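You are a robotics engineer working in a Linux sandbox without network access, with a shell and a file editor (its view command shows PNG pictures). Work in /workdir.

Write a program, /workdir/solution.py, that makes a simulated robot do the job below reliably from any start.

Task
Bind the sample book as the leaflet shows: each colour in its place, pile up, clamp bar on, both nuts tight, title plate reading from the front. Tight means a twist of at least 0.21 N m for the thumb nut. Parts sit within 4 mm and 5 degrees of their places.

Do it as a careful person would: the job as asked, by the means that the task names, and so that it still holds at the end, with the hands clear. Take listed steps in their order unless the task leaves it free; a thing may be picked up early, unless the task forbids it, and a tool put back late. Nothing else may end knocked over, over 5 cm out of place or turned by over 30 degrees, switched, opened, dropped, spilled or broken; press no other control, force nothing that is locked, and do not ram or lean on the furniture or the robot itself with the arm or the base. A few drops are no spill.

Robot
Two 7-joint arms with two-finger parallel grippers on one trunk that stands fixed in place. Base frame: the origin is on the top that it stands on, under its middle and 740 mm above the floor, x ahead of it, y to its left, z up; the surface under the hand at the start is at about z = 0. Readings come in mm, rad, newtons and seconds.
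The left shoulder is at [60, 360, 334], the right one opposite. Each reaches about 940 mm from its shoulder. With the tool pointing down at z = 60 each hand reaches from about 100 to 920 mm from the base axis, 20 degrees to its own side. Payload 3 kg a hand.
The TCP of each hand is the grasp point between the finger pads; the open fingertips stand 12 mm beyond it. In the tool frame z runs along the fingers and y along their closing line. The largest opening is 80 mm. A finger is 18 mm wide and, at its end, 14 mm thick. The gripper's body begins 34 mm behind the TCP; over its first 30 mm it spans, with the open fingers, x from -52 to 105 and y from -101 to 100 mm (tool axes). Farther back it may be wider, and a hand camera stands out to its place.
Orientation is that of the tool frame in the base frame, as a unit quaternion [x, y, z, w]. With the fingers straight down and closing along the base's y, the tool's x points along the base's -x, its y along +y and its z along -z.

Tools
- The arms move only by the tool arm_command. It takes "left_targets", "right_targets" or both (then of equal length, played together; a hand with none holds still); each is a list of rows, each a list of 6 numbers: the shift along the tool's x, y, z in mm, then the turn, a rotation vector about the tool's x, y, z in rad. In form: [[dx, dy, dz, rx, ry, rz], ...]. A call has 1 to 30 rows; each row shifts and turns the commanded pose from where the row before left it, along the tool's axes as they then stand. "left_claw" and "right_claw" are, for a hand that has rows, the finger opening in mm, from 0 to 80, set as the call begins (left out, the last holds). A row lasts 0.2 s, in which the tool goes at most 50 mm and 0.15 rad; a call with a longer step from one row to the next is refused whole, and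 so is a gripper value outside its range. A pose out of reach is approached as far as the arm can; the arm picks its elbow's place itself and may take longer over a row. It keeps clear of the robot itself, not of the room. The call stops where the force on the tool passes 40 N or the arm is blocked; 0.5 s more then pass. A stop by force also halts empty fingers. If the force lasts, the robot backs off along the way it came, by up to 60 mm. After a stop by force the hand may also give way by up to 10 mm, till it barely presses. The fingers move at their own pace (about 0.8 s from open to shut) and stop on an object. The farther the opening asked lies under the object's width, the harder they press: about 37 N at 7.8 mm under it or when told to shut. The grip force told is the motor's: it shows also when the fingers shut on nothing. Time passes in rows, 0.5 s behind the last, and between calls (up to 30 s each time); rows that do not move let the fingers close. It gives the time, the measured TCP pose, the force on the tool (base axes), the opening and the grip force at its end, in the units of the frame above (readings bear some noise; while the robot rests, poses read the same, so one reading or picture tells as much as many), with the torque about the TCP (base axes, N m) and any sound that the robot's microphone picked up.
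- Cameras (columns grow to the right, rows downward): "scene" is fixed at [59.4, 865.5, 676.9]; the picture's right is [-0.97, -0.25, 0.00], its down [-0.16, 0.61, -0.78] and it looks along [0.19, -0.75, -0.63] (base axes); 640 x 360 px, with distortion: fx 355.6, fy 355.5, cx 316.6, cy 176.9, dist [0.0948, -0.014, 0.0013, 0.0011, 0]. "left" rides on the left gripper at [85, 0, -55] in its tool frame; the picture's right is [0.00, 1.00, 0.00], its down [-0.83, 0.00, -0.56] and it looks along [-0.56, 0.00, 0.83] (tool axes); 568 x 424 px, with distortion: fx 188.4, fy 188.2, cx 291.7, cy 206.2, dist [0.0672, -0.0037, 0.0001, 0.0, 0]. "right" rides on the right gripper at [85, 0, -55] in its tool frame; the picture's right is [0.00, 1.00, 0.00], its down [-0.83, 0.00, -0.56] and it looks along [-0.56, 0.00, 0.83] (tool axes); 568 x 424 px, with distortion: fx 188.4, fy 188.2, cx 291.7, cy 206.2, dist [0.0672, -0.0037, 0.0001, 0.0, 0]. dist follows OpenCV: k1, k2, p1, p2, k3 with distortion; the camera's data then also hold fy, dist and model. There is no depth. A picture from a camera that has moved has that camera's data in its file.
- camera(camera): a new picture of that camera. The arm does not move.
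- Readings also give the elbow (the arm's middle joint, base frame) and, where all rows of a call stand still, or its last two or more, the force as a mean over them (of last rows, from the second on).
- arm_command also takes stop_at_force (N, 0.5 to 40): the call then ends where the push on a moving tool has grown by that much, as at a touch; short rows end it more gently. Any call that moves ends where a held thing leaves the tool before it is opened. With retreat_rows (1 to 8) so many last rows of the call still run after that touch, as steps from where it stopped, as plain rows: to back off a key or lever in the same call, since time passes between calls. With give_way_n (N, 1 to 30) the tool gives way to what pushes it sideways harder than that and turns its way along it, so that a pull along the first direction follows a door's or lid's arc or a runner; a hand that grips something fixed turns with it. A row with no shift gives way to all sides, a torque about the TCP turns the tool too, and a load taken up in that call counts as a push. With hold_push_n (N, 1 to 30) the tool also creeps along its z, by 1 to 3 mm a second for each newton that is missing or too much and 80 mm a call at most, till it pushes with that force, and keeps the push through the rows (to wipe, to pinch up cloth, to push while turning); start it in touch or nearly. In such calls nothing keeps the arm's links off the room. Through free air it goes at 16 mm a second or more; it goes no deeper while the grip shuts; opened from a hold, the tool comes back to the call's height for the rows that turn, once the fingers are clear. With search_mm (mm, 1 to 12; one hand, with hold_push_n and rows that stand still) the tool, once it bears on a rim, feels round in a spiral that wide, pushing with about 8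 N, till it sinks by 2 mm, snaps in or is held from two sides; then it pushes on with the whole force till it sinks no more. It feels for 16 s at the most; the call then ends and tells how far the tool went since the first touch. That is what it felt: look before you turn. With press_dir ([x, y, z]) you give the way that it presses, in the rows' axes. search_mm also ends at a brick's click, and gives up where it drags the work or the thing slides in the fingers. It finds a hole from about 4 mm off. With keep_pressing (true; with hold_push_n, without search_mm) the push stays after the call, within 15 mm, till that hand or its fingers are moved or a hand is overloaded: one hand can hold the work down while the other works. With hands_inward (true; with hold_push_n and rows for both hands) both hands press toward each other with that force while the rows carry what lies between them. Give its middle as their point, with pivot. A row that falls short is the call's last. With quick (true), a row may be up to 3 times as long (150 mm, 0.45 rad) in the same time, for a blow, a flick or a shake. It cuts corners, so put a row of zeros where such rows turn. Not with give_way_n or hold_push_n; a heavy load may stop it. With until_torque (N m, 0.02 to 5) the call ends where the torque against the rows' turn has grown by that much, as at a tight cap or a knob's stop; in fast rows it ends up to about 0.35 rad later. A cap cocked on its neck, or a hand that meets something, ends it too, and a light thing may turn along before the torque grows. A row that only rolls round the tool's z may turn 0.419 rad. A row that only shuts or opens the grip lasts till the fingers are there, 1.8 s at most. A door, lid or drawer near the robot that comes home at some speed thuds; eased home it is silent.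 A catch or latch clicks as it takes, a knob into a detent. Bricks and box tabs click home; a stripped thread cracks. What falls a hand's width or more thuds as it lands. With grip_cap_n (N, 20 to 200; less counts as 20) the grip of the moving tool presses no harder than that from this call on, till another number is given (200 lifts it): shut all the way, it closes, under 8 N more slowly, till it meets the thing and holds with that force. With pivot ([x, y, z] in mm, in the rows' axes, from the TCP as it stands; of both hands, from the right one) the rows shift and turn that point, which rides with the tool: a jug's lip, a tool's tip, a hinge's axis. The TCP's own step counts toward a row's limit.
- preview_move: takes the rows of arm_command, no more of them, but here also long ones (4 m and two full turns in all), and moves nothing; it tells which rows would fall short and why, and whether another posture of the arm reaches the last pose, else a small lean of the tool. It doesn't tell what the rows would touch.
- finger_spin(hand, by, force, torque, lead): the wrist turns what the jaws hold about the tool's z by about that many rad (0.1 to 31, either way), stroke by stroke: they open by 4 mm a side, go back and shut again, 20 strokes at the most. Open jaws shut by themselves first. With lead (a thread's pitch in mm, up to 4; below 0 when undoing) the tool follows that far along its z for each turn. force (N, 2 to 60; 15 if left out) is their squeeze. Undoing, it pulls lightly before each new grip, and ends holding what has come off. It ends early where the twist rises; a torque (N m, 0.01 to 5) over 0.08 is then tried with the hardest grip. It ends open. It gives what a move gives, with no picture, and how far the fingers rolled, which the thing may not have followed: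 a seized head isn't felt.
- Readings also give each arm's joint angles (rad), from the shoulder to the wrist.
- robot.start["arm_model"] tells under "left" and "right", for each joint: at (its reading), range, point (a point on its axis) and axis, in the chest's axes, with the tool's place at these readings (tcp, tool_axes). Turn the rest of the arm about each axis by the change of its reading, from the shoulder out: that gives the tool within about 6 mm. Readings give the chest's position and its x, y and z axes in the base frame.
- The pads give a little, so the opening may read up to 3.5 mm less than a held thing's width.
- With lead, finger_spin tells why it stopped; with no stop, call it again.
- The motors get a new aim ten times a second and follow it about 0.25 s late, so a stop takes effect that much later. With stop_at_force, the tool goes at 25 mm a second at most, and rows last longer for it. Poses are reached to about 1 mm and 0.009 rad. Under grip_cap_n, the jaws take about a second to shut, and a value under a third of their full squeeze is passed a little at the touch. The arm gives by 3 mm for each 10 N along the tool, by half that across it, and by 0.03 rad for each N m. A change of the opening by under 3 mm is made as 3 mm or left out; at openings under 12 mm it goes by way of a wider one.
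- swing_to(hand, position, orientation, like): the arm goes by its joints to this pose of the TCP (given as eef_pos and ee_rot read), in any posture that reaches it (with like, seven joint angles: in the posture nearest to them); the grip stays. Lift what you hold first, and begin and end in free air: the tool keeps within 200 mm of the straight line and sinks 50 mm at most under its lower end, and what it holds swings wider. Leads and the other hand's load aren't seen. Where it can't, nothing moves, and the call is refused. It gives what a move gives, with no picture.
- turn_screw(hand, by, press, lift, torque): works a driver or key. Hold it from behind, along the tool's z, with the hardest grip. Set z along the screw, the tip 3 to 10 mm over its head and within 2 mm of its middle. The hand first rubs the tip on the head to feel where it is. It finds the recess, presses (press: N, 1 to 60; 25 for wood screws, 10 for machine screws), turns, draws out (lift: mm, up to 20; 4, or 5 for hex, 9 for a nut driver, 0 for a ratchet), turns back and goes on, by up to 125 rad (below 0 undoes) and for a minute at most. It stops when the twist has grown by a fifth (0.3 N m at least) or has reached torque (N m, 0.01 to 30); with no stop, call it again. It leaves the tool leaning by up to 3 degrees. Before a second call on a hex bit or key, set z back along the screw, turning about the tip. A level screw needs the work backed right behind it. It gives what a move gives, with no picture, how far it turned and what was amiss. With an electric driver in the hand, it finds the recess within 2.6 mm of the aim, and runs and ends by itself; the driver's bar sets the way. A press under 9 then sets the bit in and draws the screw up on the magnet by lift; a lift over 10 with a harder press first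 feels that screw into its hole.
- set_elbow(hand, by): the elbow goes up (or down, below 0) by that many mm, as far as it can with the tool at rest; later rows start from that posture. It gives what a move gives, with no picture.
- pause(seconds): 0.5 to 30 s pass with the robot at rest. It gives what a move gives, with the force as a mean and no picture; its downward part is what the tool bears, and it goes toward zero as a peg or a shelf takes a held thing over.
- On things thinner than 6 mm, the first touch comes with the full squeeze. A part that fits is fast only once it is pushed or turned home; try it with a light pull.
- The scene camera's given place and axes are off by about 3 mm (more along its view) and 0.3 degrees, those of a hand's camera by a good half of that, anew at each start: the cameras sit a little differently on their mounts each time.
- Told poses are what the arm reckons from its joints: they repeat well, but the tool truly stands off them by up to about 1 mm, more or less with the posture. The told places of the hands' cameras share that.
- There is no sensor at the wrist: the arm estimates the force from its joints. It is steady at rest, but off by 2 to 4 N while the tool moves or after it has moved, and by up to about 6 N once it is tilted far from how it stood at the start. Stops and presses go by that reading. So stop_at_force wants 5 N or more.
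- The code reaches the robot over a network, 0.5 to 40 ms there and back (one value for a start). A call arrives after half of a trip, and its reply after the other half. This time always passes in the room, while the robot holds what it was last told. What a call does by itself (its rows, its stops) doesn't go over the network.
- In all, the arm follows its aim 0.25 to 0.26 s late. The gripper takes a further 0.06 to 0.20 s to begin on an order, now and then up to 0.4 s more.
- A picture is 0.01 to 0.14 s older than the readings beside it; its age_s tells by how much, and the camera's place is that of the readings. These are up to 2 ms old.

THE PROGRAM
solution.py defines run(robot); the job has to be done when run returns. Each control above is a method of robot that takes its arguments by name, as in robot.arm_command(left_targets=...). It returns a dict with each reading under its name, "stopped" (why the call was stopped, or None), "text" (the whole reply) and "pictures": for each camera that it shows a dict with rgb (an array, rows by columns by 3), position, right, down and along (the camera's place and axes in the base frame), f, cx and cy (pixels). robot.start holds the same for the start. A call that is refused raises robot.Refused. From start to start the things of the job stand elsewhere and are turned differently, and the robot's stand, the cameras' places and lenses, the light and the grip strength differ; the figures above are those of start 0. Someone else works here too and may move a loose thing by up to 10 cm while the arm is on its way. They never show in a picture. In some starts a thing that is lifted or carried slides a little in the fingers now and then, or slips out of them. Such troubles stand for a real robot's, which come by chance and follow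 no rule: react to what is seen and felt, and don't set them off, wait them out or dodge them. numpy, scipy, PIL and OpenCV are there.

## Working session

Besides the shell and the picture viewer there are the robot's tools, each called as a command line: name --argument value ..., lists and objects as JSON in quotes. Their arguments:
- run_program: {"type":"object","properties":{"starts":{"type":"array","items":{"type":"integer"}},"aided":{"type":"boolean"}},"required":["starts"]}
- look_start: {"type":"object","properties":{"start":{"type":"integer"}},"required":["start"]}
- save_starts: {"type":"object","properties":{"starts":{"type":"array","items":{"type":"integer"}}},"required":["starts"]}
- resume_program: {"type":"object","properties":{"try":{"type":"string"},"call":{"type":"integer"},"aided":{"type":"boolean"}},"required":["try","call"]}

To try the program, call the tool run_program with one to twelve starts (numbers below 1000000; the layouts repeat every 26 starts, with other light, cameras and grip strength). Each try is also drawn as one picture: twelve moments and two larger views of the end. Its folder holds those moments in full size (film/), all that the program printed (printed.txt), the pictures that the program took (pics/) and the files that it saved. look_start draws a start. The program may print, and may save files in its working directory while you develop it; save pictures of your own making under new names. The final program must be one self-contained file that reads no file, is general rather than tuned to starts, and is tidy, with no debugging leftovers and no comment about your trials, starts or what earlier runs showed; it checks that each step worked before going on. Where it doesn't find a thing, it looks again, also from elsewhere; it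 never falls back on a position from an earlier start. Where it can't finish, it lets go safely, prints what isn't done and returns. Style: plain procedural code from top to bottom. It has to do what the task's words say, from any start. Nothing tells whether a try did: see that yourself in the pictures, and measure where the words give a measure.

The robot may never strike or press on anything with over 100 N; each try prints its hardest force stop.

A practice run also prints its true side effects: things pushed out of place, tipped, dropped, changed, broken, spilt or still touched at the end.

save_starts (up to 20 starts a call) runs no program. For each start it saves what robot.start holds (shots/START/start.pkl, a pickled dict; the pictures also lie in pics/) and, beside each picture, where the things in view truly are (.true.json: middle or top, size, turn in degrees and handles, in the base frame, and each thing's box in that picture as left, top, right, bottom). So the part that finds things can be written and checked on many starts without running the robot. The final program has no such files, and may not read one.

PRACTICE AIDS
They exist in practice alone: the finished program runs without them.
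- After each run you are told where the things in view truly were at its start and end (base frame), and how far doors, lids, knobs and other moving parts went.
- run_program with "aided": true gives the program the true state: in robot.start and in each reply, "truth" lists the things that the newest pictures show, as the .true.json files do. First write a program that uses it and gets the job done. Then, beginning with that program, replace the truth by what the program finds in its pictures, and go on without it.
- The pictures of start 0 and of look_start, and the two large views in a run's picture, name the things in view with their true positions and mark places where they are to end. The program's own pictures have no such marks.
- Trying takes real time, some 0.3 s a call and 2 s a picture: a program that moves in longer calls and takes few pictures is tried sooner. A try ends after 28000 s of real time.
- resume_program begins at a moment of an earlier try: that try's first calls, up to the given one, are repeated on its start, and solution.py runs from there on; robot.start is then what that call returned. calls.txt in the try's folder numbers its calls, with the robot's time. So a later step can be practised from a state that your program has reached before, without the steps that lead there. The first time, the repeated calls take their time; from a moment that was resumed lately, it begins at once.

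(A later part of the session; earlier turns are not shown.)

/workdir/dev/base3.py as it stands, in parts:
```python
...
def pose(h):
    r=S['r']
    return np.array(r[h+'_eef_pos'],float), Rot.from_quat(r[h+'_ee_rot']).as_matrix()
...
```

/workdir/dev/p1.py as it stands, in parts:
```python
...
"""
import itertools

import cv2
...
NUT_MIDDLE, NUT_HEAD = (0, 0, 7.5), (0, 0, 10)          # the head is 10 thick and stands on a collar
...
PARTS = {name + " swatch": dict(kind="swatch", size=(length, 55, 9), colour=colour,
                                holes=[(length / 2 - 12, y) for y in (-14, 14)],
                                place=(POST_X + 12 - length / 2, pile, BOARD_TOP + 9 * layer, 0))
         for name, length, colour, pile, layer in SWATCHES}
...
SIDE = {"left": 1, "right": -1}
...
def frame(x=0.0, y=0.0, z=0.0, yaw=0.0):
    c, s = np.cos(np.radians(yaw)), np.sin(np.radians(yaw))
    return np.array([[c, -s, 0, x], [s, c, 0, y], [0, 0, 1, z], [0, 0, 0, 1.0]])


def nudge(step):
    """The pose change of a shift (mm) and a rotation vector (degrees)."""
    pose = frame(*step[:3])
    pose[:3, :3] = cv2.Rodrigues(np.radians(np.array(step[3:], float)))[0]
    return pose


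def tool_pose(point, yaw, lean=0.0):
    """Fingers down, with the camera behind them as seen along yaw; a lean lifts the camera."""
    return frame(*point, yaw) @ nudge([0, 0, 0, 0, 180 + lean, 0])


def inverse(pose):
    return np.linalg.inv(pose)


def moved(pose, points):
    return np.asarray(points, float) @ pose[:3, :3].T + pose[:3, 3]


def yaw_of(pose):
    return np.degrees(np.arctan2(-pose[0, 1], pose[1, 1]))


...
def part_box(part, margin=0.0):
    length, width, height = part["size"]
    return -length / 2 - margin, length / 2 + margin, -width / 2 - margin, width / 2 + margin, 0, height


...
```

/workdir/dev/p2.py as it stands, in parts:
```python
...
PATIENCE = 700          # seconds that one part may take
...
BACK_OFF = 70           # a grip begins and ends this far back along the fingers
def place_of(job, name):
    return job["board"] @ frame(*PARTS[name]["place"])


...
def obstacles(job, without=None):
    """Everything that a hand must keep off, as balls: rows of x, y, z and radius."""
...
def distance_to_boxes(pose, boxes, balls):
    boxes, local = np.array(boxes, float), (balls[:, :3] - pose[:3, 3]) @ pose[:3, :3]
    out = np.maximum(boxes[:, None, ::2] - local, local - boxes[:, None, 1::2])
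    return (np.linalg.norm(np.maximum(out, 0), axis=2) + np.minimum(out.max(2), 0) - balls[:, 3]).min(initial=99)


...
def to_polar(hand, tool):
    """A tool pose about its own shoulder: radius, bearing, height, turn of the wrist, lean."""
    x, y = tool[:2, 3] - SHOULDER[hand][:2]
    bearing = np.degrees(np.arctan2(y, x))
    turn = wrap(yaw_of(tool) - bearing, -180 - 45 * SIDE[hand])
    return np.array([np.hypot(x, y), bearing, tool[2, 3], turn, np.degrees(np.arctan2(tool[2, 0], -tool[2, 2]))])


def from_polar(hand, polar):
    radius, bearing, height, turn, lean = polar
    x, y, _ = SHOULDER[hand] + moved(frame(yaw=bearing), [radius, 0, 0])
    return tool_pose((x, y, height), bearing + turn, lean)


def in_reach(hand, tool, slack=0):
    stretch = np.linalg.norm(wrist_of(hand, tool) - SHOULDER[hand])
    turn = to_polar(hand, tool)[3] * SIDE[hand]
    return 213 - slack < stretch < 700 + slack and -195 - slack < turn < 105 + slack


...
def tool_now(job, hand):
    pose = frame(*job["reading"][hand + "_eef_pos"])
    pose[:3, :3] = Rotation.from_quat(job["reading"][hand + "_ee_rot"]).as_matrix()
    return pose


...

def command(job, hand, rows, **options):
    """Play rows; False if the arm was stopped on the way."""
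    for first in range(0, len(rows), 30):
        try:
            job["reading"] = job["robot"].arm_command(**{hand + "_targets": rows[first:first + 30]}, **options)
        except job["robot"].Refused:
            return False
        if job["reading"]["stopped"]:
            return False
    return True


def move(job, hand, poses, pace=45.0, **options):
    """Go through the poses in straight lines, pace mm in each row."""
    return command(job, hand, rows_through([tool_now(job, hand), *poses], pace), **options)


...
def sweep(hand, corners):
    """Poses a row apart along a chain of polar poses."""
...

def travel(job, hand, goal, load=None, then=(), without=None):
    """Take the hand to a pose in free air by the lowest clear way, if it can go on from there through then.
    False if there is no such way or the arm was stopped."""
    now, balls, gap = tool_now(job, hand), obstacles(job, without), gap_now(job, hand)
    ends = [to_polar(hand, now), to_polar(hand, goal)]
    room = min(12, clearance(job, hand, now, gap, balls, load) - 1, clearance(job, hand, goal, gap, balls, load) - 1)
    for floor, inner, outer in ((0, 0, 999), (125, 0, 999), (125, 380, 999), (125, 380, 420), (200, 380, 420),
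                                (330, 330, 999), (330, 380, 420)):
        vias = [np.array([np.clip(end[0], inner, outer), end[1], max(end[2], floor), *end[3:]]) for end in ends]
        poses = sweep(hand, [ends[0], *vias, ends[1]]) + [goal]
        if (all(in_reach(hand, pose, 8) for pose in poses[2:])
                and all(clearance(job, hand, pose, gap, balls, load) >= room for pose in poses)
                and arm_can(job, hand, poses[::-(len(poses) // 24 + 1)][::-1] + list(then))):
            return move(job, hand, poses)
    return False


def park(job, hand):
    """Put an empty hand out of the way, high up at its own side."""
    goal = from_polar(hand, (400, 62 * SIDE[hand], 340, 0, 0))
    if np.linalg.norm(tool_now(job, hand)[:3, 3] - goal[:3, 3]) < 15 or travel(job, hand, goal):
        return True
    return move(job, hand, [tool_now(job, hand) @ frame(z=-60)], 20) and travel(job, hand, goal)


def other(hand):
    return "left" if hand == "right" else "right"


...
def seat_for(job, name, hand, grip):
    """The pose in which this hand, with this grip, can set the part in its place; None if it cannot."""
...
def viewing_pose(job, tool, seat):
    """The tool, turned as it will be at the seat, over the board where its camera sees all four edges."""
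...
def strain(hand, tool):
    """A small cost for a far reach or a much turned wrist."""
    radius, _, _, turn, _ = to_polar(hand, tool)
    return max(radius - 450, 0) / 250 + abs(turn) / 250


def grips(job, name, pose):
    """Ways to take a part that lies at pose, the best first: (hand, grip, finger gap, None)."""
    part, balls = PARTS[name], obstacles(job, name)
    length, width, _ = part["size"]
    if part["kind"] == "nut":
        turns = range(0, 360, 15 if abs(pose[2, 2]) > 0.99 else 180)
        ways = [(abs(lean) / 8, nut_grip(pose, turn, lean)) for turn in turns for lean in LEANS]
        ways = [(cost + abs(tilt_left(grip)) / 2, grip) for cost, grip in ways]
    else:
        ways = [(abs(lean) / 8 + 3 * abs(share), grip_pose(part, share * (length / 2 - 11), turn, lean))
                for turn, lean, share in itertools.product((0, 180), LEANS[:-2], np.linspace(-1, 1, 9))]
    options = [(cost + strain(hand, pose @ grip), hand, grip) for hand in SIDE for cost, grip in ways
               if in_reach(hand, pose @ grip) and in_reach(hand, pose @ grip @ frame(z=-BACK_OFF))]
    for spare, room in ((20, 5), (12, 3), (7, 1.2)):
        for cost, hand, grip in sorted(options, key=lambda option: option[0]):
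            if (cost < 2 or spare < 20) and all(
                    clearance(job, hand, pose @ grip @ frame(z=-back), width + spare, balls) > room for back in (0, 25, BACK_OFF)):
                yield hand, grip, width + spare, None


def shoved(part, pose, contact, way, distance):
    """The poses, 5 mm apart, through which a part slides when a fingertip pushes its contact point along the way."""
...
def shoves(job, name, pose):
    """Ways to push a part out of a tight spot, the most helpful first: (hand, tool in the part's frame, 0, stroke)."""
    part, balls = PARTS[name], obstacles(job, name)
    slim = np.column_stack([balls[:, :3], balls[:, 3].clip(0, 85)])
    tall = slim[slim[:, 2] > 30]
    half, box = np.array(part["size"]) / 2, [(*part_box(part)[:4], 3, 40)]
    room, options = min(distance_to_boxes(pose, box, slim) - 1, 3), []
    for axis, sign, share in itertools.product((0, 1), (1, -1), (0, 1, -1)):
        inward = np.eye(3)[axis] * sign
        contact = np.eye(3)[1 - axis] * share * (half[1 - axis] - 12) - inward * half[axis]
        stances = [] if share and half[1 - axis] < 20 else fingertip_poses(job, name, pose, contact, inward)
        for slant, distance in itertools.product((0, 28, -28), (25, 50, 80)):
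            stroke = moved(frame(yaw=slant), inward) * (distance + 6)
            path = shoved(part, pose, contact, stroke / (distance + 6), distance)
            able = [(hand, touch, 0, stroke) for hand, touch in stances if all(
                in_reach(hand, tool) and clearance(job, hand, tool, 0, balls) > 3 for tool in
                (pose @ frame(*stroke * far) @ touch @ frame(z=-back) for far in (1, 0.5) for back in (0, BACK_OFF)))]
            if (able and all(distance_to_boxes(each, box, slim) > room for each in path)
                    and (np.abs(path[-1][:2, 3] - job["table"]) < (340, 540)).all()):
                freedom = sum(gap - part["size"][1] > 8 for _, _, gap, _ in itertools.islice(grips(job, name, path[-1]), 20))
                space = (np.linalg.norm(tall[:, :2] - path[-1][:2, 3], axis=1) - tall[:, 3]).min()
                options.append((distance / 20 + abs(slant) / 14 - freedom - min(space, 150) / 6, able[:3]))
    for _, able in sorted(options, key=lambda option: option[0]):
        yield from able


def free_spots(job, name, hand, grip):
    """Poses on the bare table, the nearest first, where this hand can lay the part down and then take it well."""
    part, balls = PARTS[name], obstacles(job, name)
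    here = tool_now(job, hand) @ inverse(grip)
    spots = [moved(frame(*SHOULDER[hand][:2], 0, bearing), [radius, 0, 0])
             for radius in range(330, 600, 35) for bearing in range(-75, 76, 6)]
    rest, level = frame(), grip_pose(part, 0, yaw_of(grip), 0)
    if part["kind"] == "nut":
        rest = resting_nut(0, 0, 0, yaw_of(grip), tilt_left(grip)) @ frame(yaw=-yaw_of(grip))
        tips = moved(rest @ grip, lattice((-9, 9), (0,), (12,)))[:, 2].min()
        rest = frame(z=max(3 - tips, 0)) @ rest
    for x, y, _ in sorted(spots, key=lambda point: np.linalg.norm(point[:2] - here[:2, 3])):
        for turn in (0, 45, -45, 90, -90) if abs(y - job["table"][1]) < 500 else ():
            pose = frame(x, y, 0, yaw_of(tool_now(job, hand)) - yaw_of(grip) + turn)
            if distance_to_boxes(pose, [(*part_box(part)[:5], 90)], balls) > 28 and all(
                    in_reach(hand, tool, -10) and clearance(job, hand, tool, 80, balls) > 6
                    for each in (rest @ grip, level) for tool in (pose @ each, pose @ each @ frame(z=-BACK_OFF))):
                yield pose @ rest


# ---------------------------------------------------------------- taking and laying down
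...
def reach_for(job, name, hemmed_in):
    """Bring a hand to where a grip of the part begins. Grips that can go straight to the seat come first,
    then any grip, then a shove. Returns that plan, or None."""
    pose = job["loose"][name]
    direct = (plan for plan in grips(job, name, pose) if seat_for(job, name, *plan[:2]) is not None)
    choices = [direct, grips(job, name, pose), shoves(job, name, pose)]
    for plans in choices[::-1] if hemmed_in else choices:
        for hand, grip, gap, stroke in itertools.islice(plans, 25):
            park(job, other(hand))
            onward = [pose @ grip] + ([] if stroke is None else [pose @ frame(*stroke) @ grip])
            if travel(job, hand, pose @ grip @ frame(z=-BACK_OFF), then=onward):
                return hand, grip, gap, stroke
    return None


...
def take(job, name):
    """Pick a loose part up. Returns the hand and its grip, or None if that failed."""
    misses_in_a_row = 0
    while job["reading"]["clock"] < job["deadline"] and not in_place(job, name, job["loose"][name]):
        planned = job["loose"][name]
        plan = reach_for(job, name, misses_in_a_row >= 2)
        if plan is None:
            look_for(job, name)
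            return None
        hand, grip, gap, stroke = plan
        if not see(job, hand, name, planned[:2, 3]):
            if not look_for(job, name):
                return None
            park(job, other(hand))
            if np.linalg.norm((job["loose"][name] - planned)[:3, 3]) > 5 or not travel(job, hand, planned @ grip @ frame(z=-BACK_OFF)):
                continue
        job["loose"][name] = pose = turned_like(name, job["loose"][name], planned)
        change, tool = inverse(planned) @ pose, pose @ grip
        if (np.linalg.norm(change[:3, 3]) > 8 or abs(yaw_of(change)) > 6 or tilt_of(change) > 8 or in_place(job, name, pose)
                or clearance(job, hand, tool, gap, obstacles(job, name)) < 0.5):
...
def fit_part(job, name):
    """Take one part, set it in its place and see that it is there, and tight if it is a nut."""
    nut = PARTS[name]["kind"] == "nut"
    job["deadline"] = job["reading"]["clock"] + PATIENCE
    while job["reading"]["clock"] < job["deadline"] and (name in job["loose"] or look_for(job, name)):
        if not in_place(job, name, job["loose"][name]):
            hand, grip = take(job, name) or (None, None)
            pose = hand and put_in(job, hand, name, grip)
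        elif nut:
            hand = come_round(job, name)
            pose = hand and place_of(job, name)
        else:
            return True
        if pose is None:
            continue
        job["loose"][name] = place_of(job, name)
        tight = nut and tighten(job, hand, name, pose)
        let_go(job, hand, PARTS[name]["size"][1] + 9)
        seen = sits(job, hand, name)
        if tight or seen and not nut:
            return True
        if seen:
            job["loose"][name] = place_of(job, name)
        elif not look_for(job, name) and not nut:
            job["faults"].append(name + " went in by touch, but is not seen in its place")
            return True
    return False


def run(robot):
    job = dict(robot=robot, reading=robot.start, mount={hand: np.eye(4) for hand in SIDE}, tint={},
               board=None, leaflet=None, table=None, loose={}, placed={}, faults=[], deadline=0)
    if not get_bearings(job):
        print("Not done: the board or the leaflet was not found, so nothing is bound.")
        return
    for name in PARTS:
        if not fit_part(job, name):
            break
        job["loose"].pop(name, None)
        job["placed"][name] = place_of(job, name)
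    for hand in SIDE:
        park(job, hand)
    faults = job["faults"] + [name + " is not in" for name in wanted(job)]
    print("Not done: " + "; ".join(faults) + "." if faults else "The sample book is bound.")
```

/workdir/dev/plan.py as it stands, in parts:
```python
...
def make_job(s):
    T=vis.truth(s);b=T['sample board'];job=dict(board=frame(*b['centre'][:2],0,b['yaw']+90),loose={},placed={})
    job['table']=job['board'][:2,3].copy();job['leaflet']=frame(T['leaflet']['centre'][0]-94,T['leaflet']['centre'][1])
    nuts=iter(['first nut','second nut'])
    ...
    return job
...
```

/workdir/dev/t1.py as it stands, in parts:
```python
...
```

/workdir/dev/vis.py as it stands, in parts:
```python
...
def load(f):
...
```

```bash
cd /workdir/dev; python3 - <<'E'
import pickle,numpy as np
from scipy.spatial.transform import Rotation as R
np.set_printoptions(precision=2,suppress=True,linewidth=200)
rows=pickle.load(open('post.pkl','rb'));out=[]
for f,h,a,p,o,q,e in rows:
    if a:
        M=R.from_quat(o).as_matrix(); fl=np.array(p)-207*M[:,2]
        if fl[0]<135 and p[2]<150: out.append((fl[0],f[5:],h,np.round(p),np.round(fl),np.array(q)))
for o in sorted(out,key=lambda o:o[0])[:25]: print(*o[1:])
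E
cat > t27.py <<'E'
from plan import *
import pickle
job=pickle.load(open('../runs/030_start82/state_green_swatch.pkl','rb'))['job']
name='green swatch';pose=job['loose'][name]
for i,(h,t,g,s) in enumerate(itertools.islice(shoves(job,name,pose),30)):
    T=pose@t;print(h,np.round(T[:3,3]),np.round(to_polar(h,T)),np.round(pose[:3,:3]@s))
E
python3 t27.py; python3 plan.py 2>&1 | tail -30
```

```text
030_start85/v0227.pkl right [ 91. 160.  91.] [ 90. 160. 298.] [ 0.59  0.56  0.87  2.27 -0.76  0.63  0.03]
027_start75/v0542.pkl right [ 91. 140.  84.] [ 90. 140. 291.] [ 0.64  0.49  0.8   2.35 -0.7   0.55  0.09]
030_start85/v0218.pkl right [ 93. 161.  84.] [ 93. 162. 291.] [ 0.59  0.59  0.86  2.26 -0.79  0.63  0.04]
030_start92/v0314.pkl left [  92. -152.   84.] [  94. -152.  291.] [ 1.79  0.36 -0.26  2.34  0.22  0.46 -2.52]
027_start77/v0326.pkl left [131. 539.  71.] [ 94. 667. 229.] [-2.85  0.15  1.37  2.94  0.16  0.83  0.27]
030_start91/v0241.pkl right [ 95. 157.  82.] [ 94. 158. 289.] [ 1.99  0.41 -0.45  2.31  0.38  0.49 -1.45]
030_start86/v0303.pkl right [88. 80. 84.] [102. 133. 284.] [ 1.28  0.28  0.21  2.41 -0.02  0.72  0.17]
027_start80/v0559.pkl right [104. 155.  84.] [103. 155. 291.] [ 1.4   0.36  0.08  2.33 -0.07  0.45  1.1 ]
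027_start77/v0426.pkl right [103.  93.  86.] [104.  93. 292.] [ 0.23  0.62  1.12  2.46 -1.03  0.66 -1.78]
027_start63/v0317.pkl left [105.  38.  84.] [105.  37. 291.] [ 1.21 -0.01  0.23  2.95  0.02  0.21 -1.35]
027_start63/v0227.pkl right [108. 174.  84.] [108. 174. 291.] [ 0.45  0.74  1.    2.19 -0.96  0.76 -0.21]
030_start89/v0339.pkl left [108.  38.  85.] [108.  38. 292.] [ 1.22 -0.01  0.21  2.95  0.03  0.2  -1.38]
027_start69/v0379.pkl left [ 107. -178.   85.] [ 108. -178.  292.] [ 0.52  0.68  0.93  2.19 -0.88  0.71  0.16]
030_start89/v0231.pkl right [109. 175.  84.] [109. 176. 291.] [ 0.55  0.65  0.89  2.2  -0.84  0.68 -0.26]
027_start75/v0514.pkl right [117. -46.  84.] [117. -46. 291.] [-0.34  0.2   1.51  2.92 -0.78  0.29  1.74]
027_start74/v0283.pkl right [80. 43. 84.] [119.  62. 286.] [ 0.61  0.24  0.81  2.64 -0.01  0.45 -2.15]
030_start86/v0347.pkl right [ 95. 198.  84.] [120. 150. 284.] [ 0.97  0.48  0.46  2.32 -0.24  0.18 -0.45]
027_start80/v0532.pkl right [203. 156.  88.] [121. 154. 277.] [ 1.47  0.39 -0.12  2.27 -0.78  0.51  2.08]
027_start75/v0446.pkl left [145. 529.  71.] [121. 660. 230.] [ 0.17 -0.47 -1.76  2.94 -0.35  0.86  0.64]
030_start84/v0312.pkl right [126.  66.  85.] [124.  94. 290.] [ 0.41  0.39  0.93  2.5  -0.62  0.64  0.2 ]
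027_start58/v0382.pkl right [126.  66.  85.] [124.  94. 290.] [ 0.32  0.45  1.01  2.49 -0.71  0.68  0.27]
027_start67/v0348.pkl right [126. 146.  83.] [125. 147. 290.] [ 1.    0.38  0.4   2.35 -0.34  0.47  1.08]
027_start63/v0289.pkl left [ 125. -116.   85.] [ 126. -116.  292.] [ 1.25  0.29  0.16  2.46 -0.12  0.4  -1.44]
027_start67/v0305.pkl right [127. -40.  84.] [126. -40. 291.] [ 0.72 -0.01  0.65  2.94  0.01  0.2  -1.72]
030_start89/v0311.pkl left [ 126. -115.   85.] [ 127. -115.  292.] [ 1.26  0.29  0.16  2.46 -0.11  0.39 -1.43]
left [ 107. -220.   16.] [582. -85.  16. -26. -12.] [-52.  20.   0.]
left [ 108. -218.   17.] [580. -85.  17. -26. -22.] [-52.  20.   0.]
left [ 113. -205.   16.] [568. -85.  16. -27. -12.] [-52.  20.   0.]
left [ 113. -203.   17.] [566. -85.  17. -27. -22.] [-52.  20.   0.]
left [ 115. -206.   16.] [569. -84.  16.   3. -12.] [-52.  20.   0.]
right [  -8. -212.   18.] [163. 115.  18.  44.  40.] [20. 52.  0.]
left [  -8. -212.   18.] [ 576.  -97.   18. -104.   40.] [20. 52.  0.]
left [ 107. -220.   16.] [582. -85.  16. -26. -12.] [-29.  11.   0.]
left [ 108. -218.   17.] [580. -85.  17. -26. -22.] [-29.  11.   0.]
left [  -2. -215.   16.] [578. -96.  16.  15. -12.] [11. 29.  0.]
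left [  -4. -217.   16.] [580. -96.  16.  45. -12.] [11. 29.  0.]
right [  -8. -212.   18.] [163. 115.  18.  44.  40.] [11. 29.  0.]
left [ 113. -205.   16.] [568. -85.  16. -27. -12.] [-29.  11.   0.]
left [ 113. -203.   17.] [566. -85.  17. -27. -22.] [-29.  11.   0.]
left [ 115. -206.   16.] [569. -84.  16.   3. -12.] [-29.  11.   0.]
left [ 113. -205.   16.] [568. -85.  16. -27. -12.] [-37.  42.   0.]
left [ 113. -203.   17.] [566. -85.  17. -27. -22.] [-37.  42.   0.]
left [ 115. -206.   16.] [569. -84.  16.   3. -12.] [-37.  42.   0.]
left [ 117. -193.   15.] [556. -84.  15. -27.  -0.] [-52.  20.   0.]
left [ 118. -191.   16.] [554. -84.  16. -27. -12.] [-52.  20.   0.]
left [ 119. -189.   17.] [552. -84.  17. -27. -22.] [-52.  20.   0.]
left [ 117. -193.   15.] [556. -84.  15. -27.  -0.] [-29.  11.   0.]
left [ 118. -191.   16.] [554. -84.  16. -27. -12.] [-29.  11.   0.]
left [ 119. -189.   17.] [552. -84.  17. -27. -22.] [-29.  11.   0.]
left [ 107. -220.   16.] [582. -85.  16. -26. -12.] [-20.  23.   0.]
left [ 108. -218.   17.] [580. -85.  17. -26. -22.] [-20.  23.   0.]
left [ 114. -221.   17.] [583. -85.  17. -57. -22.] [-20.  23.   0.]
left [ 107. -220.   16.] [582. -85.  16. -26. -12.] [-37.  42.   0.]
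left [ 108. -218.   17.] [580. -85.  17. -26. -22.] [-37.  42.   0.]
left [ 114. -221.   17.] [583. -85.  17. -57. -22.] [-37.  42.   0.]
L0 
L1 
L2 purple STAGE n19 l a0 l40 s12; first STAGE n139 l a0 l15 s20
L3 brown n109 l a-34 l-0 s7
L4 
L5 beige swatch NONE (592,-254,y-17)
L6 green STAGE n2 r a36 l40 s7; first STAGE n271 l a-0 l8 s20
L7 second STAGE n174 r a0 l8 s20; title STAGE n167 r a0 l-0 s20
L8 black n11 r a19 l-15 s12
L9 purple swatch NONE (198,341,y67); green n2 r a-36 l40 s7
L10 brown n107 l a-52 l-0 s7
L11 first STAGE n353 l a0 l8 s20; title STAGE n1 r a-49 l40 s7
L12 green n4 r a-27 l40 s12
L13 blue STAGE n68 r a44 l-0 s12; second STAGE n115 r a-0 l23 s12
L14 second STAGE n28 r a-0 l40 s12; title STAGE n171 r a0 l-0 s20
L15 first STAGE n126 r a-0 l-8 s12; title plate NONE (246,-379,y-73)
L16 yellow swatch NONE (194,-272,y103)
L17 grey swatch NONE (384,-56,y0)
L18 purple STAGE n16 l a0 l40 s12
L19 second STAGE n85 r a0 l23 s12
L20 
L21 purple swatch NONE (230,385,y-73); first STAGE n132 l a0 l15 s20
L22 grey n140 r a-17 l-0 s7; yellow swatch NONE (106,57,y-65)
L23 purple STAGE n2 l a36 l40 s12; first STAGE n187 l a0 l15 s20
L24 first STAGE n195 l a-0 l15 s20
L25 red swatch NONE (618,482,y19); purple n6 l a18 l40 s12
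```

```bash
cd /workdir/dev; cp p2.py p2_030.bak; python3 - <<'E'
s=open('p2.py').read()
def rep(a,b):
    global s
    assert s.count(a)==1,(s.count(a),a)
    s=s.replace(a,b)
rep('''    options = [(cost + strain(hand, pose @ grip), hand, grip) for hand in SIDE for cost, grip in ways
               if in_reach''','''    ways = [(cost, grip) for cost, grip in ways if moved(pose @ grip, [0, 0, -207])[0] > 40]      # not from behind the trunk
    options = [(cost + strain(hand, pose @ grip), hand, grip) for hand in SIDE for cost, grip in ways
               if in_reach''')
open('p2.py','w').write(s)
E
cat > t27.py <<'E'
from plan import *
import pickle
job=pickle.load(open('../runs/030_start82/state_green_swatch.pkl','rb'))['job']
name='green swatch';pose=job['loose'][name]
print(len(list(grips(job,name,pose))))
for i,(h,t,g,s) in enumerate(itertools.islice(shoves(job,name,pose),40)):
    T=pose@t;print(h,np.round(T[:3,3]),np.round(to_polar(h,T)),np.round(pose[:3,:3]@s))
E
python3 t27.py
```

```text
0
right [  -8. -212.   18.] [163. 115.  18.  44.  40.] [20. 52.  0.]
left [  -8. -212.   18.] [ 576.  -97.   18. -104.   40.] [20. 52.  0.]
left [ 117. -193.   15.] [556. -84.  15. -27.  -0.] [-56.  65.   0.]
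left [ 123. -193.   16.] [556. -84.  16. -58. -12.] [-56.  65.   0.]
right [ 127. -191.   18.] [182.  68.  18. -30.  30.] [-56.  65.   0.]
left [  -2. -215.   16.] [578. -96.  16.  15. -12.] [42. 37.  0.]
left [  -4. -217.   16.] [580. -96.  16.  45. -12.] [42. 37.  0.]
right [  -8. -212.   18.] [163. 115.  18.  44.  40.] [42. 37.  0.]
left [  -3. -146.   15.] [510. -97.  15.  76.  -0.] [85. 10.  0.]
left [  -3. -146.   15.] [ 510.  -97.   15. -104.   -0.] [85. 10.  0.]
left [ -11. -143.   15.] [508. -98.  15. -43.  -0.] [85. 10.  0.]
left [  -4. -217.   16.] [580. -96.  16.  45. -12.] [-7. 56.  0.]
right [  -8. -212.   18.] [163. 115.  18.  44.  40.] [-7. 56.  0.]
left [  -8. -212.   18.] [ 576.  -97.   18. -104.   40.] [-7. 56.  0.]
left [ -14. -159.   15.] [524. -98.  15. -13.  -0.] [85. 10.  0.]
left [  -9. -161.   15.] [525. -98.  15.  76.  -0.] [85. 10.  0.]
left [  -9. -161.   15.] [ 525.  -98.   15. -104.   -0.] [85. 10.  0.]
left [  -2. -215.   16.] [578. -96.  16.  15. -12.] [11. 29.  0.]
left [  -4. -217.   16.] [580. -96.  16.  45. -12.] [11. 29.  0.]
right [  -8. -212.   18.] [163. 115.  18.  44.  40.] [11. 29.  0.]
left [ 107. -220.   16.] [582. -85.  16. -26. -12.] [-52.  20.   0.]
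left [ 108. -218.   17.] [580. -85.  17. -26. -22.] [-52.  20.   0.]
left [ 113. -205.   16.] [568. -85.  16. -27. -12.] [-52.  20.   0.]
left [ 113. -203.   17.] [566. -85.  17. -27. -22.] [-52.  20.   0.]
left [ 115. -206.   16.] [569. -84.  16.   3. -12.] [-52.  20.   0.]
left [ 107. -220.   16.] [582. -85.  16. -26. -12.] [-29.  11.   0.]
left [ 108. -218.   17.] [580. -85.  17. -26. -22.] [-29.  11.   0.]
left [ 113. -205.   16.] [568. -85.  16. -27. -12.] [-29.  11.   0.]
left [ 113. -203.   17.] [566. -85.  17. -27. -22.] [-29.  11.   0.]
left [ 115. -206.   16.] [569. -84.  16.   3. -12.] [-29.  11.   0.]
left [  -2. -215.   16.] [578. -96.  16.  15. -12.] [23. 20.  0.]
left [  -4. -217.   16.] [580. -96.  16.  45. -12.] [23. 20.  0.]
right [  -8. -212.   18.] [163. 115.  18.  44.  40.] [23. 20.  0.]
left [ 113. -205.   16.] [568. -85.  16. -27. -12.] [-37.  42.   0.]
left [ 113. -203.   17.] [566. -85.  17. -27. -22.] [-37.  42.   0.]
left [ 115. -206.   16.] [569. -84.  16.   3. -12.] [-37.  42.   0.]
left [ 117. -193.   15.] [556. -84.  15. -27.  -0.] [-52.  20.   0.]
left [ 118. -191.   16.] [554. -84.  16. -27. -12.] [-52.  20.   0.]
left [ 119. -189.   17.] [552. -84.  17. -27. -22.] [-52.  20.   0.]
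left [ 117. -193.   15.] [556. -84.  15. -27.  -0.] [-29.  11.   0.]
```

```bash
cd /workdir/dev; python3 - <<'E'
s=open('p2.py').read()
def rep(a,b):
    global s
    assert s.count(a)==1,(s.count(a),a)
    s=s.replace(a,b)
rep('''def command(job, hand, rows, **options):
    """Play rows; False if the arm was stopped on the way."""
    for first in range(0, len(rows), 30):
        try:
            job["reading"] = job["robot"].arm_command(**{hand + "_targets": rows[first:first + 30]}, **options)
        except job["robot"].Refused:
            return False
        if job["reading"]["stopped"]:
            return False
    return True
''','''def close_by(one, two):
    return np.linalg.norm((one - two)[:3, 3]) < 8 and np.abs(one - two)[:3, :3].max() < 0.1


def command(job, hand, rows, **options):
    """Play rows; False if the arm was stopped or fell short on the way."""
    for first in range(0, len(rows), 30):
        aim = tool_now(job, hand)
        for row in rows[first:first + 30]:
            aim = aim @ nudge([*row[:3], *np.degrees(row[3:])])
        try:
            job["reading"] = job["robot"].arm_command(**{hand + "_targets": rows[first:first + 30]}, **options)
        except job["robot"].Refused:
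            return False
        if job["reading"]["stopped"] or not close_by(tool_now(job, hand), aim):
            return False
    return True
''')
rep('''        poses = sweep(hand, [ends[0], *vias, ends[1]]) + [goal]
''','''        if ends[1][1] * SIDE[hand] < -68 and ends[0][1] * SIDE[hand] > -60:     # stretch first, or the elbow rounds the trunk the wrong way
            vias[1:1] = [np.array([radius, -58 * SIDE[hand], *vias[1][2:]]) for radius in (min(vias[1][0], 480), 570)]
        poses = sweep(hand, [ends[0], *vias, ends[1]]) + [goal]
''')
rep('''    """Put an empty hand out of the way, high up at its own side."""
    goal = from_polar(hand, (400, 62 * SIDE[hand], 340, 0, 0))
    if np.linalg.norm(tool_now(job, hand)[:3, 3] - goal[:3, 3]) < 15 or travel(job, hand, goal):
        return True
    return move(job, hand, [tool_now(job, hand) @ frame(z=-60)], 20) and travel(job, hand, goal)
''','''    """Put an empty hand out of the way, high up at its own side, with the elbow up."""
    goal = from_polar(hand, (400, 62 * SIDE[hand], 340, 0, 0))
    if close_by(tool_now(job, hand), goal):
        return
    arrived = travel(job, hand, goal) or move(job, hand, [tool_now(job, hand) @ frame(z=-60)], 20) and travel(job, hand, goal)
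    if arrived and job["reading"][hand + "_elbow"][2] < 600:
        with contextlib.suppress(job["robot"].Refused):
            job["reading"] = job["robot"].set_elbow(hand=hand, by=300)
''')
rep('''            if (able and all(distance_to_boxes(each, box, slim) > room for each in path)
''','''            if (able and all(distance_to_boxes(each, box, slim) > room for each in path) and path[-1][0, 3] > min(pose[0, 3], 120)
''')
rep('''                    for each in (rest @ grip, level) for tool in (pose @ each, pose @ each @ frame(z=-BACK_OFF))):
                yield pose @ rest
''','''                    for each in (rest @ grip, level) for tool in (pose @ each, pose @ each @ frame(z=-BACK_OFF))):
                if part["kind"] == "nut" or any(seat_for(job, name, *plan[:2]) is not None for plan in itertools.islice(grips(job, name, pose), 10)):
                    yield pose @ rest
''')
rep('''    then any grip, then a shove. Returns that plan, or None."""''','''    then any grip, then a shove; none is tried more than twice. Returns that plan, or None."""''')
rep('''        for hand, grip, gap, stroke in itertools.islice(plans, 25):
            park(job, other(hand))
            onward = [pose @ grip] + ([] if stroke is None else [pose @ frame(*stroke) @ grip])
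            if travel(job, hand, pose @ grip @ frame(z=-BACK_OFF), then=onward):
                return hand, grip, gap, stroke
''','''        fresh = (plan for plan in plans if sum(close_by(pose @ plan[1], tool) for tool in job["tried"]) < 2)
        for hand, grip, gap, stroke in itertools.islice(fresh, 25):
            park(job, other(hand))
            onward = [pose @ grip] + ([] if stroke is None else [pose @ frame(*stroke) @ grip])
            if travel(job, hand, pose @ grip @ frame(z=-BACK_OFF), then=onward):
                job["tried"].append(pose @ grip)
                return hand, grip, gap, stroke
''')
rep('''        if plan is None:
            look_for(job, name)
''','''        if plan is None:
            job["tried"] = []
            for hand in SIDE:
                park(job, hand)
            look_for(job, name)
''')
rep('''    job["deadline"] = job["reading"]["clock"] + PATIENCE
''','''    job["deadline"], job["tried"] = job["reading"]["clock"] + PATIENCE, []
''')
rep("faults=[], deadline=0)","faults=[], tried=[], deadline=0)")
open('p2.py','w').write(s)
s=open('p1.py').read()
rep("import itertools\n","import contextlib\nimport itertools\n")
open('p1.py','w').write(s)
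E
grep -n "park(" p2.py; cat t1.py; cat build.py
cat > mock.py <<'E'
from plan import *
import contextlib, sys, copy
class Rob:
    class Refused(Exception): pass
    def __init__(s):
        s.T={h:from_polar(h,(400,62*SIDE[h],340,0,0)) for h in SIDE}; s.gap={h:80. for h in SIDE}; s.t=0
    def read(s):
        r={'stopped':None,'clock':s.t}
        for h in SIDE:
            r[h+'_eef_pos']=s.T[h][:3,3].copy(); r[h+'_ee_rot']=Rotation.from_matrix(s.T[h][:3,:3]).as_quat(); r[h+'_finger_gap']=s.gap[h]; r[h+'_elbow']=[0,0,650]
        return r
    def arm_command(s,**k):
        for h in SIDE:
            for row in k.get(h+'_targets',[]): s.T[h]=s.T[h]@nudge([*row[:3],*np.degrees(row[3:])]); s.t+=0.2
            if h+'_claw' in k: s.gap[h]=k[h+'_claw']
        s.t+=0.8; return s.read()
    def preview_move(s,**k): return {'text':'every row is in reach'}
W={}
def holds(job,hand,name): return True
def upside_down(*a): return False
def see(job,hand,name,centre):
    job['reading']['clock']+=1
    if W.get('shove') is not None and W['seen']:
        job['loose'][name]=W.pop('shove')
    W['seen']=True
    return True
def look_for(job,name):
    W['ev'].append('lookfor'); job['robot'].t+=60; job['reading']=job['robot'].read(); return True
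_rf=reach_for
def reach_for(job,name,h):
    p=_rf(job,name,h); W['seen']=False; W['shove']=None
    if p is None: W['ev'].append('NOPLAN'); return p
    if p[3] is not None:
        pose=job['loose'][name]; part=PARTS[name]; tip=moved(p[1],[0,0,12]); half=np.array(part['size'])/2
        c=np.clip(tip,-half,half); c[2]=0; d=np.linalg.norm(p[3])
        W['shove']=shoved(part,pose,c,p[3]/d,int(d-6))[-1]; W['ev'].append('shove%s(%.0f,%.0f)'%(p[0][0],*W['shove'][:2,3]))
    else: W['ev'].append(p[0][0])
    return p
def line_up(job,hand,name,grip):
    seat=seat_for(job,name,hand,grip)
    if seat is None: return None
    if not travel(job,hand,viewing_pose(job,seat@grip,seat),(PARTS[name],inverse(grip)),without=name): W['ev'].append('NOWAY'); return None
    return grip,seat
def _lower(job,hand,name,grip,seat): return move(job,hand,[seat@grip])
set_on_post=set_in_pocket=thread_on=_lower
def tighten(*a): return True
def sits(job,hand,name): return any(travel(job, hand, tool_pose((*job["board"][:2, 3], height), yaw * SIDE[hand])) for yaw, height in ((0, 165), (-70, 165), (40, 165), (-30, 260)))
def board_views(job,hand): return iter(())
_ld=lay_down
def lay_down(job,hand,name,grip):
    _ld(job,hand,name,grip); p=job['loose'][name]
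    job['loose'][name]=frame(*(moved(p,NUT_MIDDLE) if 'nut' in name else p[:3,3])[:2],0,yaw_of(p)); W['ev'].append('lay(%.0f,%.0f)'%tuple(p[:2,3]))
def one(a):
    s,seed=a; rng=np.random.default_rng(s*1000+seed)
    job=make_job(26+s); job.update(robot=Rob(),faults=[],tried=[],deadline=0); job['reading']=job['robot'].read(); out=[]; t0=time.time()
    for name in PARTS:
        W['ev']=[]
        if name not in job['loose']: job['placed'][name]=place_of(job,name); continue
        if seed and rng.random()<0.35:
            for _ in range(30):
                a=rng.uniform(0,6.283); r=rng.uniform(30,100); p=frame(r*np.cos(a),r*np.sin(a))@job['loose'][name]@frame(yaw=rng.uniform(-30,30))
                b=obstacles(job,name); b[:,3]=b[:,3].clip(0,85)
                if distance_to_boxes(p,[(*part_box(PARTS[name])[:4],0,40)],b)>8 and (np.abs(p[:2,3]-job['table'])<(310,540)).all(): job['loose'][name]=p; break
        p=job['loose'][name]
        ok=fit_part(job,name)
        if len(W['ev'])>(1 if not seed else 4) or not ok: out.append('%s%s(%.0f,%.0f,y%.0f): %s'%('' if ok else 'FAIL ',name.split()[0],*p[:2,3],yaw_of(p),' '.join(W['ev'][:12])))
        job['loose'].pop(name,None); job['placed'][name]=place_of(job,name)
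    return 'L%d/%d %.0fs '%(s,seed,time.time()-t0)+' | '.join(out)
if __name__=='__main__':
    import multiprocessing as mp
    seeds=eval(sys.argv[1]); Ls=eval(sys.argv[2]) if len(sys.argv)>2 else range(26)
    with mp.Pool() as P:
        for r in P.imap(one,[(s,k) for k in seeds for s in Ls]): print(r,flush=True)
E
sed -i 's/^from plan import \*/exec(open("plan.py").read().split("if __name__")[0])/' mock.py; nproc; export OMP_NUM_THREADS=1; timeout 550 python3 mock.py "[0]"
```

```text
210:def park(job, hand):
242:        park(job, other(hand))
362:        park(job, hand)
375:        park(job, other(hand))
404:        park(job, other(hand))
579:            park(job, other(hand))
622:                park(job, hand)
629:            park(job, other(hand))
828:        park(job, other(hand))
856:        park(job, other(hand))
951:        park(job, hand)
import sys,time
from p1 import *
import vis
def tool_of(r,h):
    T=frame(*r[h+'_eef_pos']);T[:3,:3]=Rotation.from_quat(r[h+'_ee_rot']).as_matrix();return T
def getview(f,h,mount=np.eye(4)):
    d=vis.load(f);return make_view(d['pic'],tool_of(d['r'],h),d['r'][h+'_finger_gap'],mount)
def show(v):
    im=vis.gam(v['rgb'].astype(np.uint8),.8);im[v['mask']==0]=im[v['mask']==0]*[1,.6,.6];return im
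def tpose(t): return frame(*t['centre'][:2],0,t['yaw']+(90 if 'swatch' in t['name'] or 'board' in t['name'] else 0))
if __name__=='__main__':
    ims=[show(getview(vis.rundir(s)+f,h)) for s,f,h in [(26,'s_left2.pkl','left'),(27,'s_right3.pkl','right'),(28,'c_left0.pkl','left'),(29,'s_right4.pkl','right')]]
    ims+=[show(getview('../runs/011_start1/%s.pkl'%n,'left')) for n in('a','b')]
    vis.save('a.png',vis.tile(ims,3))
import sys
a=dict(x.split('=',1) for x in sys.argv[1:] if '=' in x)
s=open('/workdir/dev/p1.py').read()+open('/workdir/dev/p2.py').read()
if 'final' not in sys.argv:
    if 'extra' in a: s+=open('/workdir/dev/'+a['extra']).read()
    d=open('/workdir/dev/dbg.py').read()
    if 'resume' in a:
        import base64
        d=d.replace("_pk.load(open(_RESUME, 'rb'))","_pk.loads(__import__('base64').b64decode(%r))"%base64.b64encode(open(a['resume'],'rb').read()))
    s+='\n_RESUME=%r\n_STOP=%r\n_DROP=%r\n'%(a.get('resume'),a.get('stop'),float(a.get('drop',0)))+d
compile(s,'s','exec')
open('/workdir/solution.py','w').write(s)
2
L0/0 2s 
L1/0 2s 
L2/0 3s purple(201,450,y175): l lay(354,510) l | first(198,551,y-95): l lay(240,637) l
L3/0 2s 
L4/0 9s green(47,-184,y159): shovel(109,-197) l
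L5/0 15s beige(592,-254,y-17): shover(655,-297) r
L6/0 4s green(86,-183,y4): r lay(316,-152) r | first(337,415,y148): l lay(386,412) l
L7/0 5s second(307,-440,y-108): r lay(379,-445) r | title(404,-530,y-2): r lay(401,-491) r
L8/0 2s 
L9/0 9s purple(198,341,y67): shover(218,387) l
L10/0 2s 
L11/0 4s first(350,381,y103): l lay(390,377) l | title(218,-439,y-124): r lay(379,-445) r
L12/0 2s 
L13/0 4s blue(551,-378,y178): r lay(628,-450) r | second(272,-429,y163): r lay(337,-540) r
L14/0 4s second(212,-423,y81): r lay(368,-478) r | title(435,-548,y19): r lay(448,-557) r
L15/0 16s first(265,410,y51): r lay(265,410) r lay(265,410) r lay(265,410) r lay(265,410) l lay(379,445) l | title(246,-379,y-73): shovel(294,-364) l
L16/0 13s yellow(194,-272,y103): shovel(209,-194) l
L17/0 27s grey(384,-56,y0): shover(407,-63) r
L18/0 3s purple(157,486,y-93): l lay(178,668) l
L19/0 3s second(247,-454,y66): r lay(354,-510) r
L20/0 2s 
L21/0 13s purple(230,385,y-73): shover(270,407) l | first(224,523,y87): l lay(293,593) l
L22/0 17s yellow(106,57,y-65): shover(151,78) r
L23/0 4s purple(159,449,y100): l lay(386,412) l | first(284,402,y-124): l lay(386,412) l
L24/0 3s first(303,415,y148): l lay(379,445) l
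L25/0 15s red(618,482,y19): shovel(592,558) l
```

```bash
cd /workdir/dev; export OMP_NUM_THREADS=1; cat > t28.py <<'E'
exec(open("mock.py").read().split("if __name__=='__main__':\n    import mul")[0])
job=make_job(26+15); job.update(robot=Rob(),faults=[],tried=[],deadline=1e9); job['reading']=job['robot'].read(); W['ev']=[]
for n in list(PARTS)[:11]: job['loose'].pop(n); job['placed'][n]=place_of(job,n)
name='first nut'; h,g=take(job,name); print(h,np.round(to_polar(h,tool_now(job,h))), np.round(job['board'][:3,3]))
for p in itertools.islice(free_spots(job,name,h,g),12):
    goal=p@g@frame(z=-BACK_OFF); print(np.round(p[:3,3]),np.round(to_polar(h,goal)))
print(travel(job,h,goal,(PARTS[name],inverse(g)),[p@g],name))
E
python3 t28.py; timeout 560 python3 mock.py "[1,2]"
```

```text
right [788.  75.  84.  21.  -8.] [340.  85.   0.]
[182.  94.   1.] [466.  74.  85.  67.  -8.]
[182.  94.   1.] [474.  74.  85. 112.  -8.]
[182.  94.   1.] [467.  76.  85. -70.  -8.]
[173.  60.   1.] [431.  74.  85.  67.  -8.]
[173.  60.   1.] [426.  76.  85. -25.  -8.]
[173.  60.   1.] [439.  74.  85. 112.  -8.]
[173.  60.   1.] [432.  76.  85. -70.  -8.]
[164.  26.   1.] [391.  74.  85.  22.  -8.]
[164.  26.   1.] [396.  74.  85.  67.  -8.]
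[164.  26.   1.] [391.  76.  85. -25.  -8.]
[164.  26.   1.] [404.  74.  85. 112.  -8.]
[154.  -7.   1.] [356.  74.  85.  22.  -8.]
False
L0/1 2s 
L1/1 2s 
L2/1 4s 
L3/1 2s 
L4/1 9s 
L5/1 17s 
L6/1 3s 
L7/1 4s 
L8/1 2s 
L9/1 1s 
L10/1 2s 
L11/1 2s 
L12/1 2s 
L13/1 4s 
L14/1 9s FAIL second(178,-408,y74): NOPLAN lookfor NOPLAN lookfor NOPLAN lookfor NOPLAN lookfor NOPLAN lookfor NOPLAN lookfor
L15/1 34s first(265,410,y51): r lay(265,410) r lay(265,410) r lay(265,410) r lay(265,410) l lay(379,445) l
L16/1 2s 
L17/1 22s 
L18/1 3s 
L19/1 3s 
L20/1 3s 
L21/1 12s 
L22/1 17s 
L23/1 3s 
L24/1 2s 
L25/1 2s 
L0/2 2s 
L1/2 3s 
L2/2 12s 
L3/2 2s 
L4/2 9s 
L5/2 16s 
L6/2 4s 
L7/2 5s 
L8/2 2s 
L9/2 3s 
L10/2 11s FAIL second(104,-247,y92): shovel(110,-268) NOPLAN lookfor NOPLAN lookfor NOPLAN lookfor NOPLAN lookfor NOPLAN lookfor NOPLAN
L11/2 4s 
L12/2 2s 
L13/2 2s 
L14/2 4s 
L15/2 20s 
L16/2 13s 
L17/2 26s 
L18/2 3s 
L19/2 3s 
L20/2 2s 
L21/2 11s 
L22/2 41s 
L23/2 3s 
L24/2 2s 
L25/2 17s 
```

```bash
cd /workdir/dev; python3 - <<'E'
s=open('p2.py').read()
def rep(a,b):
    global s
    assert s.count(a)==1,(s.count(a),a)
    s=s.replace(a,b)
i=s.index('    for floor, inner, outer in ((0, 0, 999)'); j=s.index('        if (all(in_reach(hand, pose, 8) for pose in poses[2:])')
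s=s[:i]+'''    for corners in routes(hand, to_polar(hand, now), to_polar(hand, goal)):
        poses = sweep(hand, corners) + [goal]
'''+s[j:]
rep('''    ends = [to_polar(hand, now), to_polar(hand, goal)]
''','')
rep('''def travel(job''','''def routes(hand, start, goal):
    """Chains of polar poses from start to goal, the lowest first. Where an end lies round the trunk,
    the arm stretches on the way there if it can, since its elbow then swings out to the right side."""
    round_trunk = [end[1] * SIDE[hand] < -68 for end in (start, goal)]
    for stretched in [round_trunk, (False, False)][:1 + any(round_trunk)]:
        for floor, inner, outer in ((0, 0, 999), (125, 0, 999), (125, 380, 999), (125, 380, 420), (200, 380, 420),
                                    (330, 330, 999), (330, 380, 420)):
            legs = []
            for end, stretch in zip((start, goal), stretched):
                radius, bearing, abreast = end[0], end[1], -58 * SIDE[hand]
                bends = [(radius, bearing), (max(radius, 570), abreast)] if stretch else []
                bends.append((np.clip(radius, inner, outer), abreast if stretch else bearing))
                legs.append([end] + [np.array([*bend, max(end[2], floor), *end[3:]]) for bend in bends])
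            yield legs[0] + legs[1][::-1]


def travel(job''')
open('p2.py','w').write(s)
E
sed -n '/^def routes/,/^def park/p' p2.py; export OMP_NUM_THREADS=1; timeout 560 python3 mock.py "[0]" | grep ":"
```

```text
def routes(hand, start, goal):
    """Chains of polar poses from start to goal, the lowest first. Where an end lies round the trunk,
    the arm stretches on the way there if it can, since its elbow then swings out to the right side."""
    round_trunk = [end[1] * SIDE[hand] < -68 for end in (start, goal)]
    for stretched in [round_trunk, (False, False)][:1 + any(round_trunk)]:
        for floor, inner, outer in ((0, 0, 999), (125, 0, 999), (125, 380, 999), (125, 380, 420), (200, 380, 420),
                                    (330, 330, 999), (330, 380, 420)):
            legs = []
            for end, stretch in zip((start, goal), stretched):
                radius, bearing, abreast = end[0], end[1], -58 * SIDE[hand]
                bends = [(radius, bearing), (max(radius, 570), abreast)] if stretch else []
                bends.append((np.clip(radius, inner, outer), abreast if stretch else bearing))
                legs.append([end] + [np.array([*bend, max(end[2], floor), *end[3:]]) for bend in bends])
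            yield legs[0] + legs[1][::-1]


def travel(job, hand, goal, load=None, then=(), without=None):
    """Take the hand to a pose in free air by the lowest clear way, if it can go on from there through then.
    False if there is no such way or the arm was stopped."""
    now, balls, gap = tool_now(job, hand), obstacles(job, without), gap_now(job, hand)
    room = min(12, clearance(job, hand, now, gap, balls, load) - 1, clearance(job, hand, goal, gap, balls, load) - 1)
    for corners in routes(hand, to_polar(hand, now), to_polar(hand, goal)):
        poses = sweep(hand, corners) + [goal]
        if (all(in_reach(hand, pose, 8) for pose in poses[2:])
                and all(clearance(job, hand, pose, gap, balls, load) >= room for pose in poses)
                and arm_can(job, hand, poses[::-(len(poses) // 24 + 1)][::-1] + list(then))):
            return move(job, hand, poses)
    return False


def park(job, hand):
L2/0 4s purple(201,450,y175): l lay(354,510) l | first(198,551,y-95): l lay(240,637) l
L4/0 10s green(47,-184,y159): shovel(87,-164) l
L5/0 18s beige(592,-254,y-17): shover(655,-297) r
L6/0 5s green(86,-183,y4): r lay(316,-152) r | first(337,415,y148): l lay(386,412) l
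L7/0 5s second(307,-440,y-108): r lay(379,-445) r | title(404,-530,y-2): r lay(401,-491) r
L9/0 9s purple(198,341,y67): shover(218,387) l
L11/0 4s first(350,381,y103): l lay(390,377) l | title(218,-439,y-124): r lay(379,-445) r
L13/0 4s blue(551,-378,y178): r lay(628,-450) r | second(272,-429,y163): r lay(337,-540) r
L14/0 4s second(212,-423,y81): r lay(368,-478) r | title(435,-548,y19): r lay(448,-557) r
L15/0 11s first(265,410,y51): r lay(182,94) r | title(246,-379,y-73): shovel(294,-364) l
L16/0 14s yellow(194,-272,y103): shovel(209,-194) l
L17/0 26s grey(384,-56,y0): shover(407,-63) r
L18/0 3s purple(157,486,y-93): l lay(178,668) l
L19/0 4s second(247,-454,y66): r lay(354,-510) r
L21/0 14s purple(230,385,y-73): shover(270,407) l | first(224,523,y87): l lay(293,593) l
L22/0 19s yellow(106,57,y-65): shover(151,78) r
L23/0 4s purple(159,449,y100): l lay(386,412) l | first(284,402,y-124): l lay(386,412) l
L24/0 4s first(303,415,y148): l lay(379,445) l
L25/0 14s red(618,482,y19): shovel(592,558) l
```

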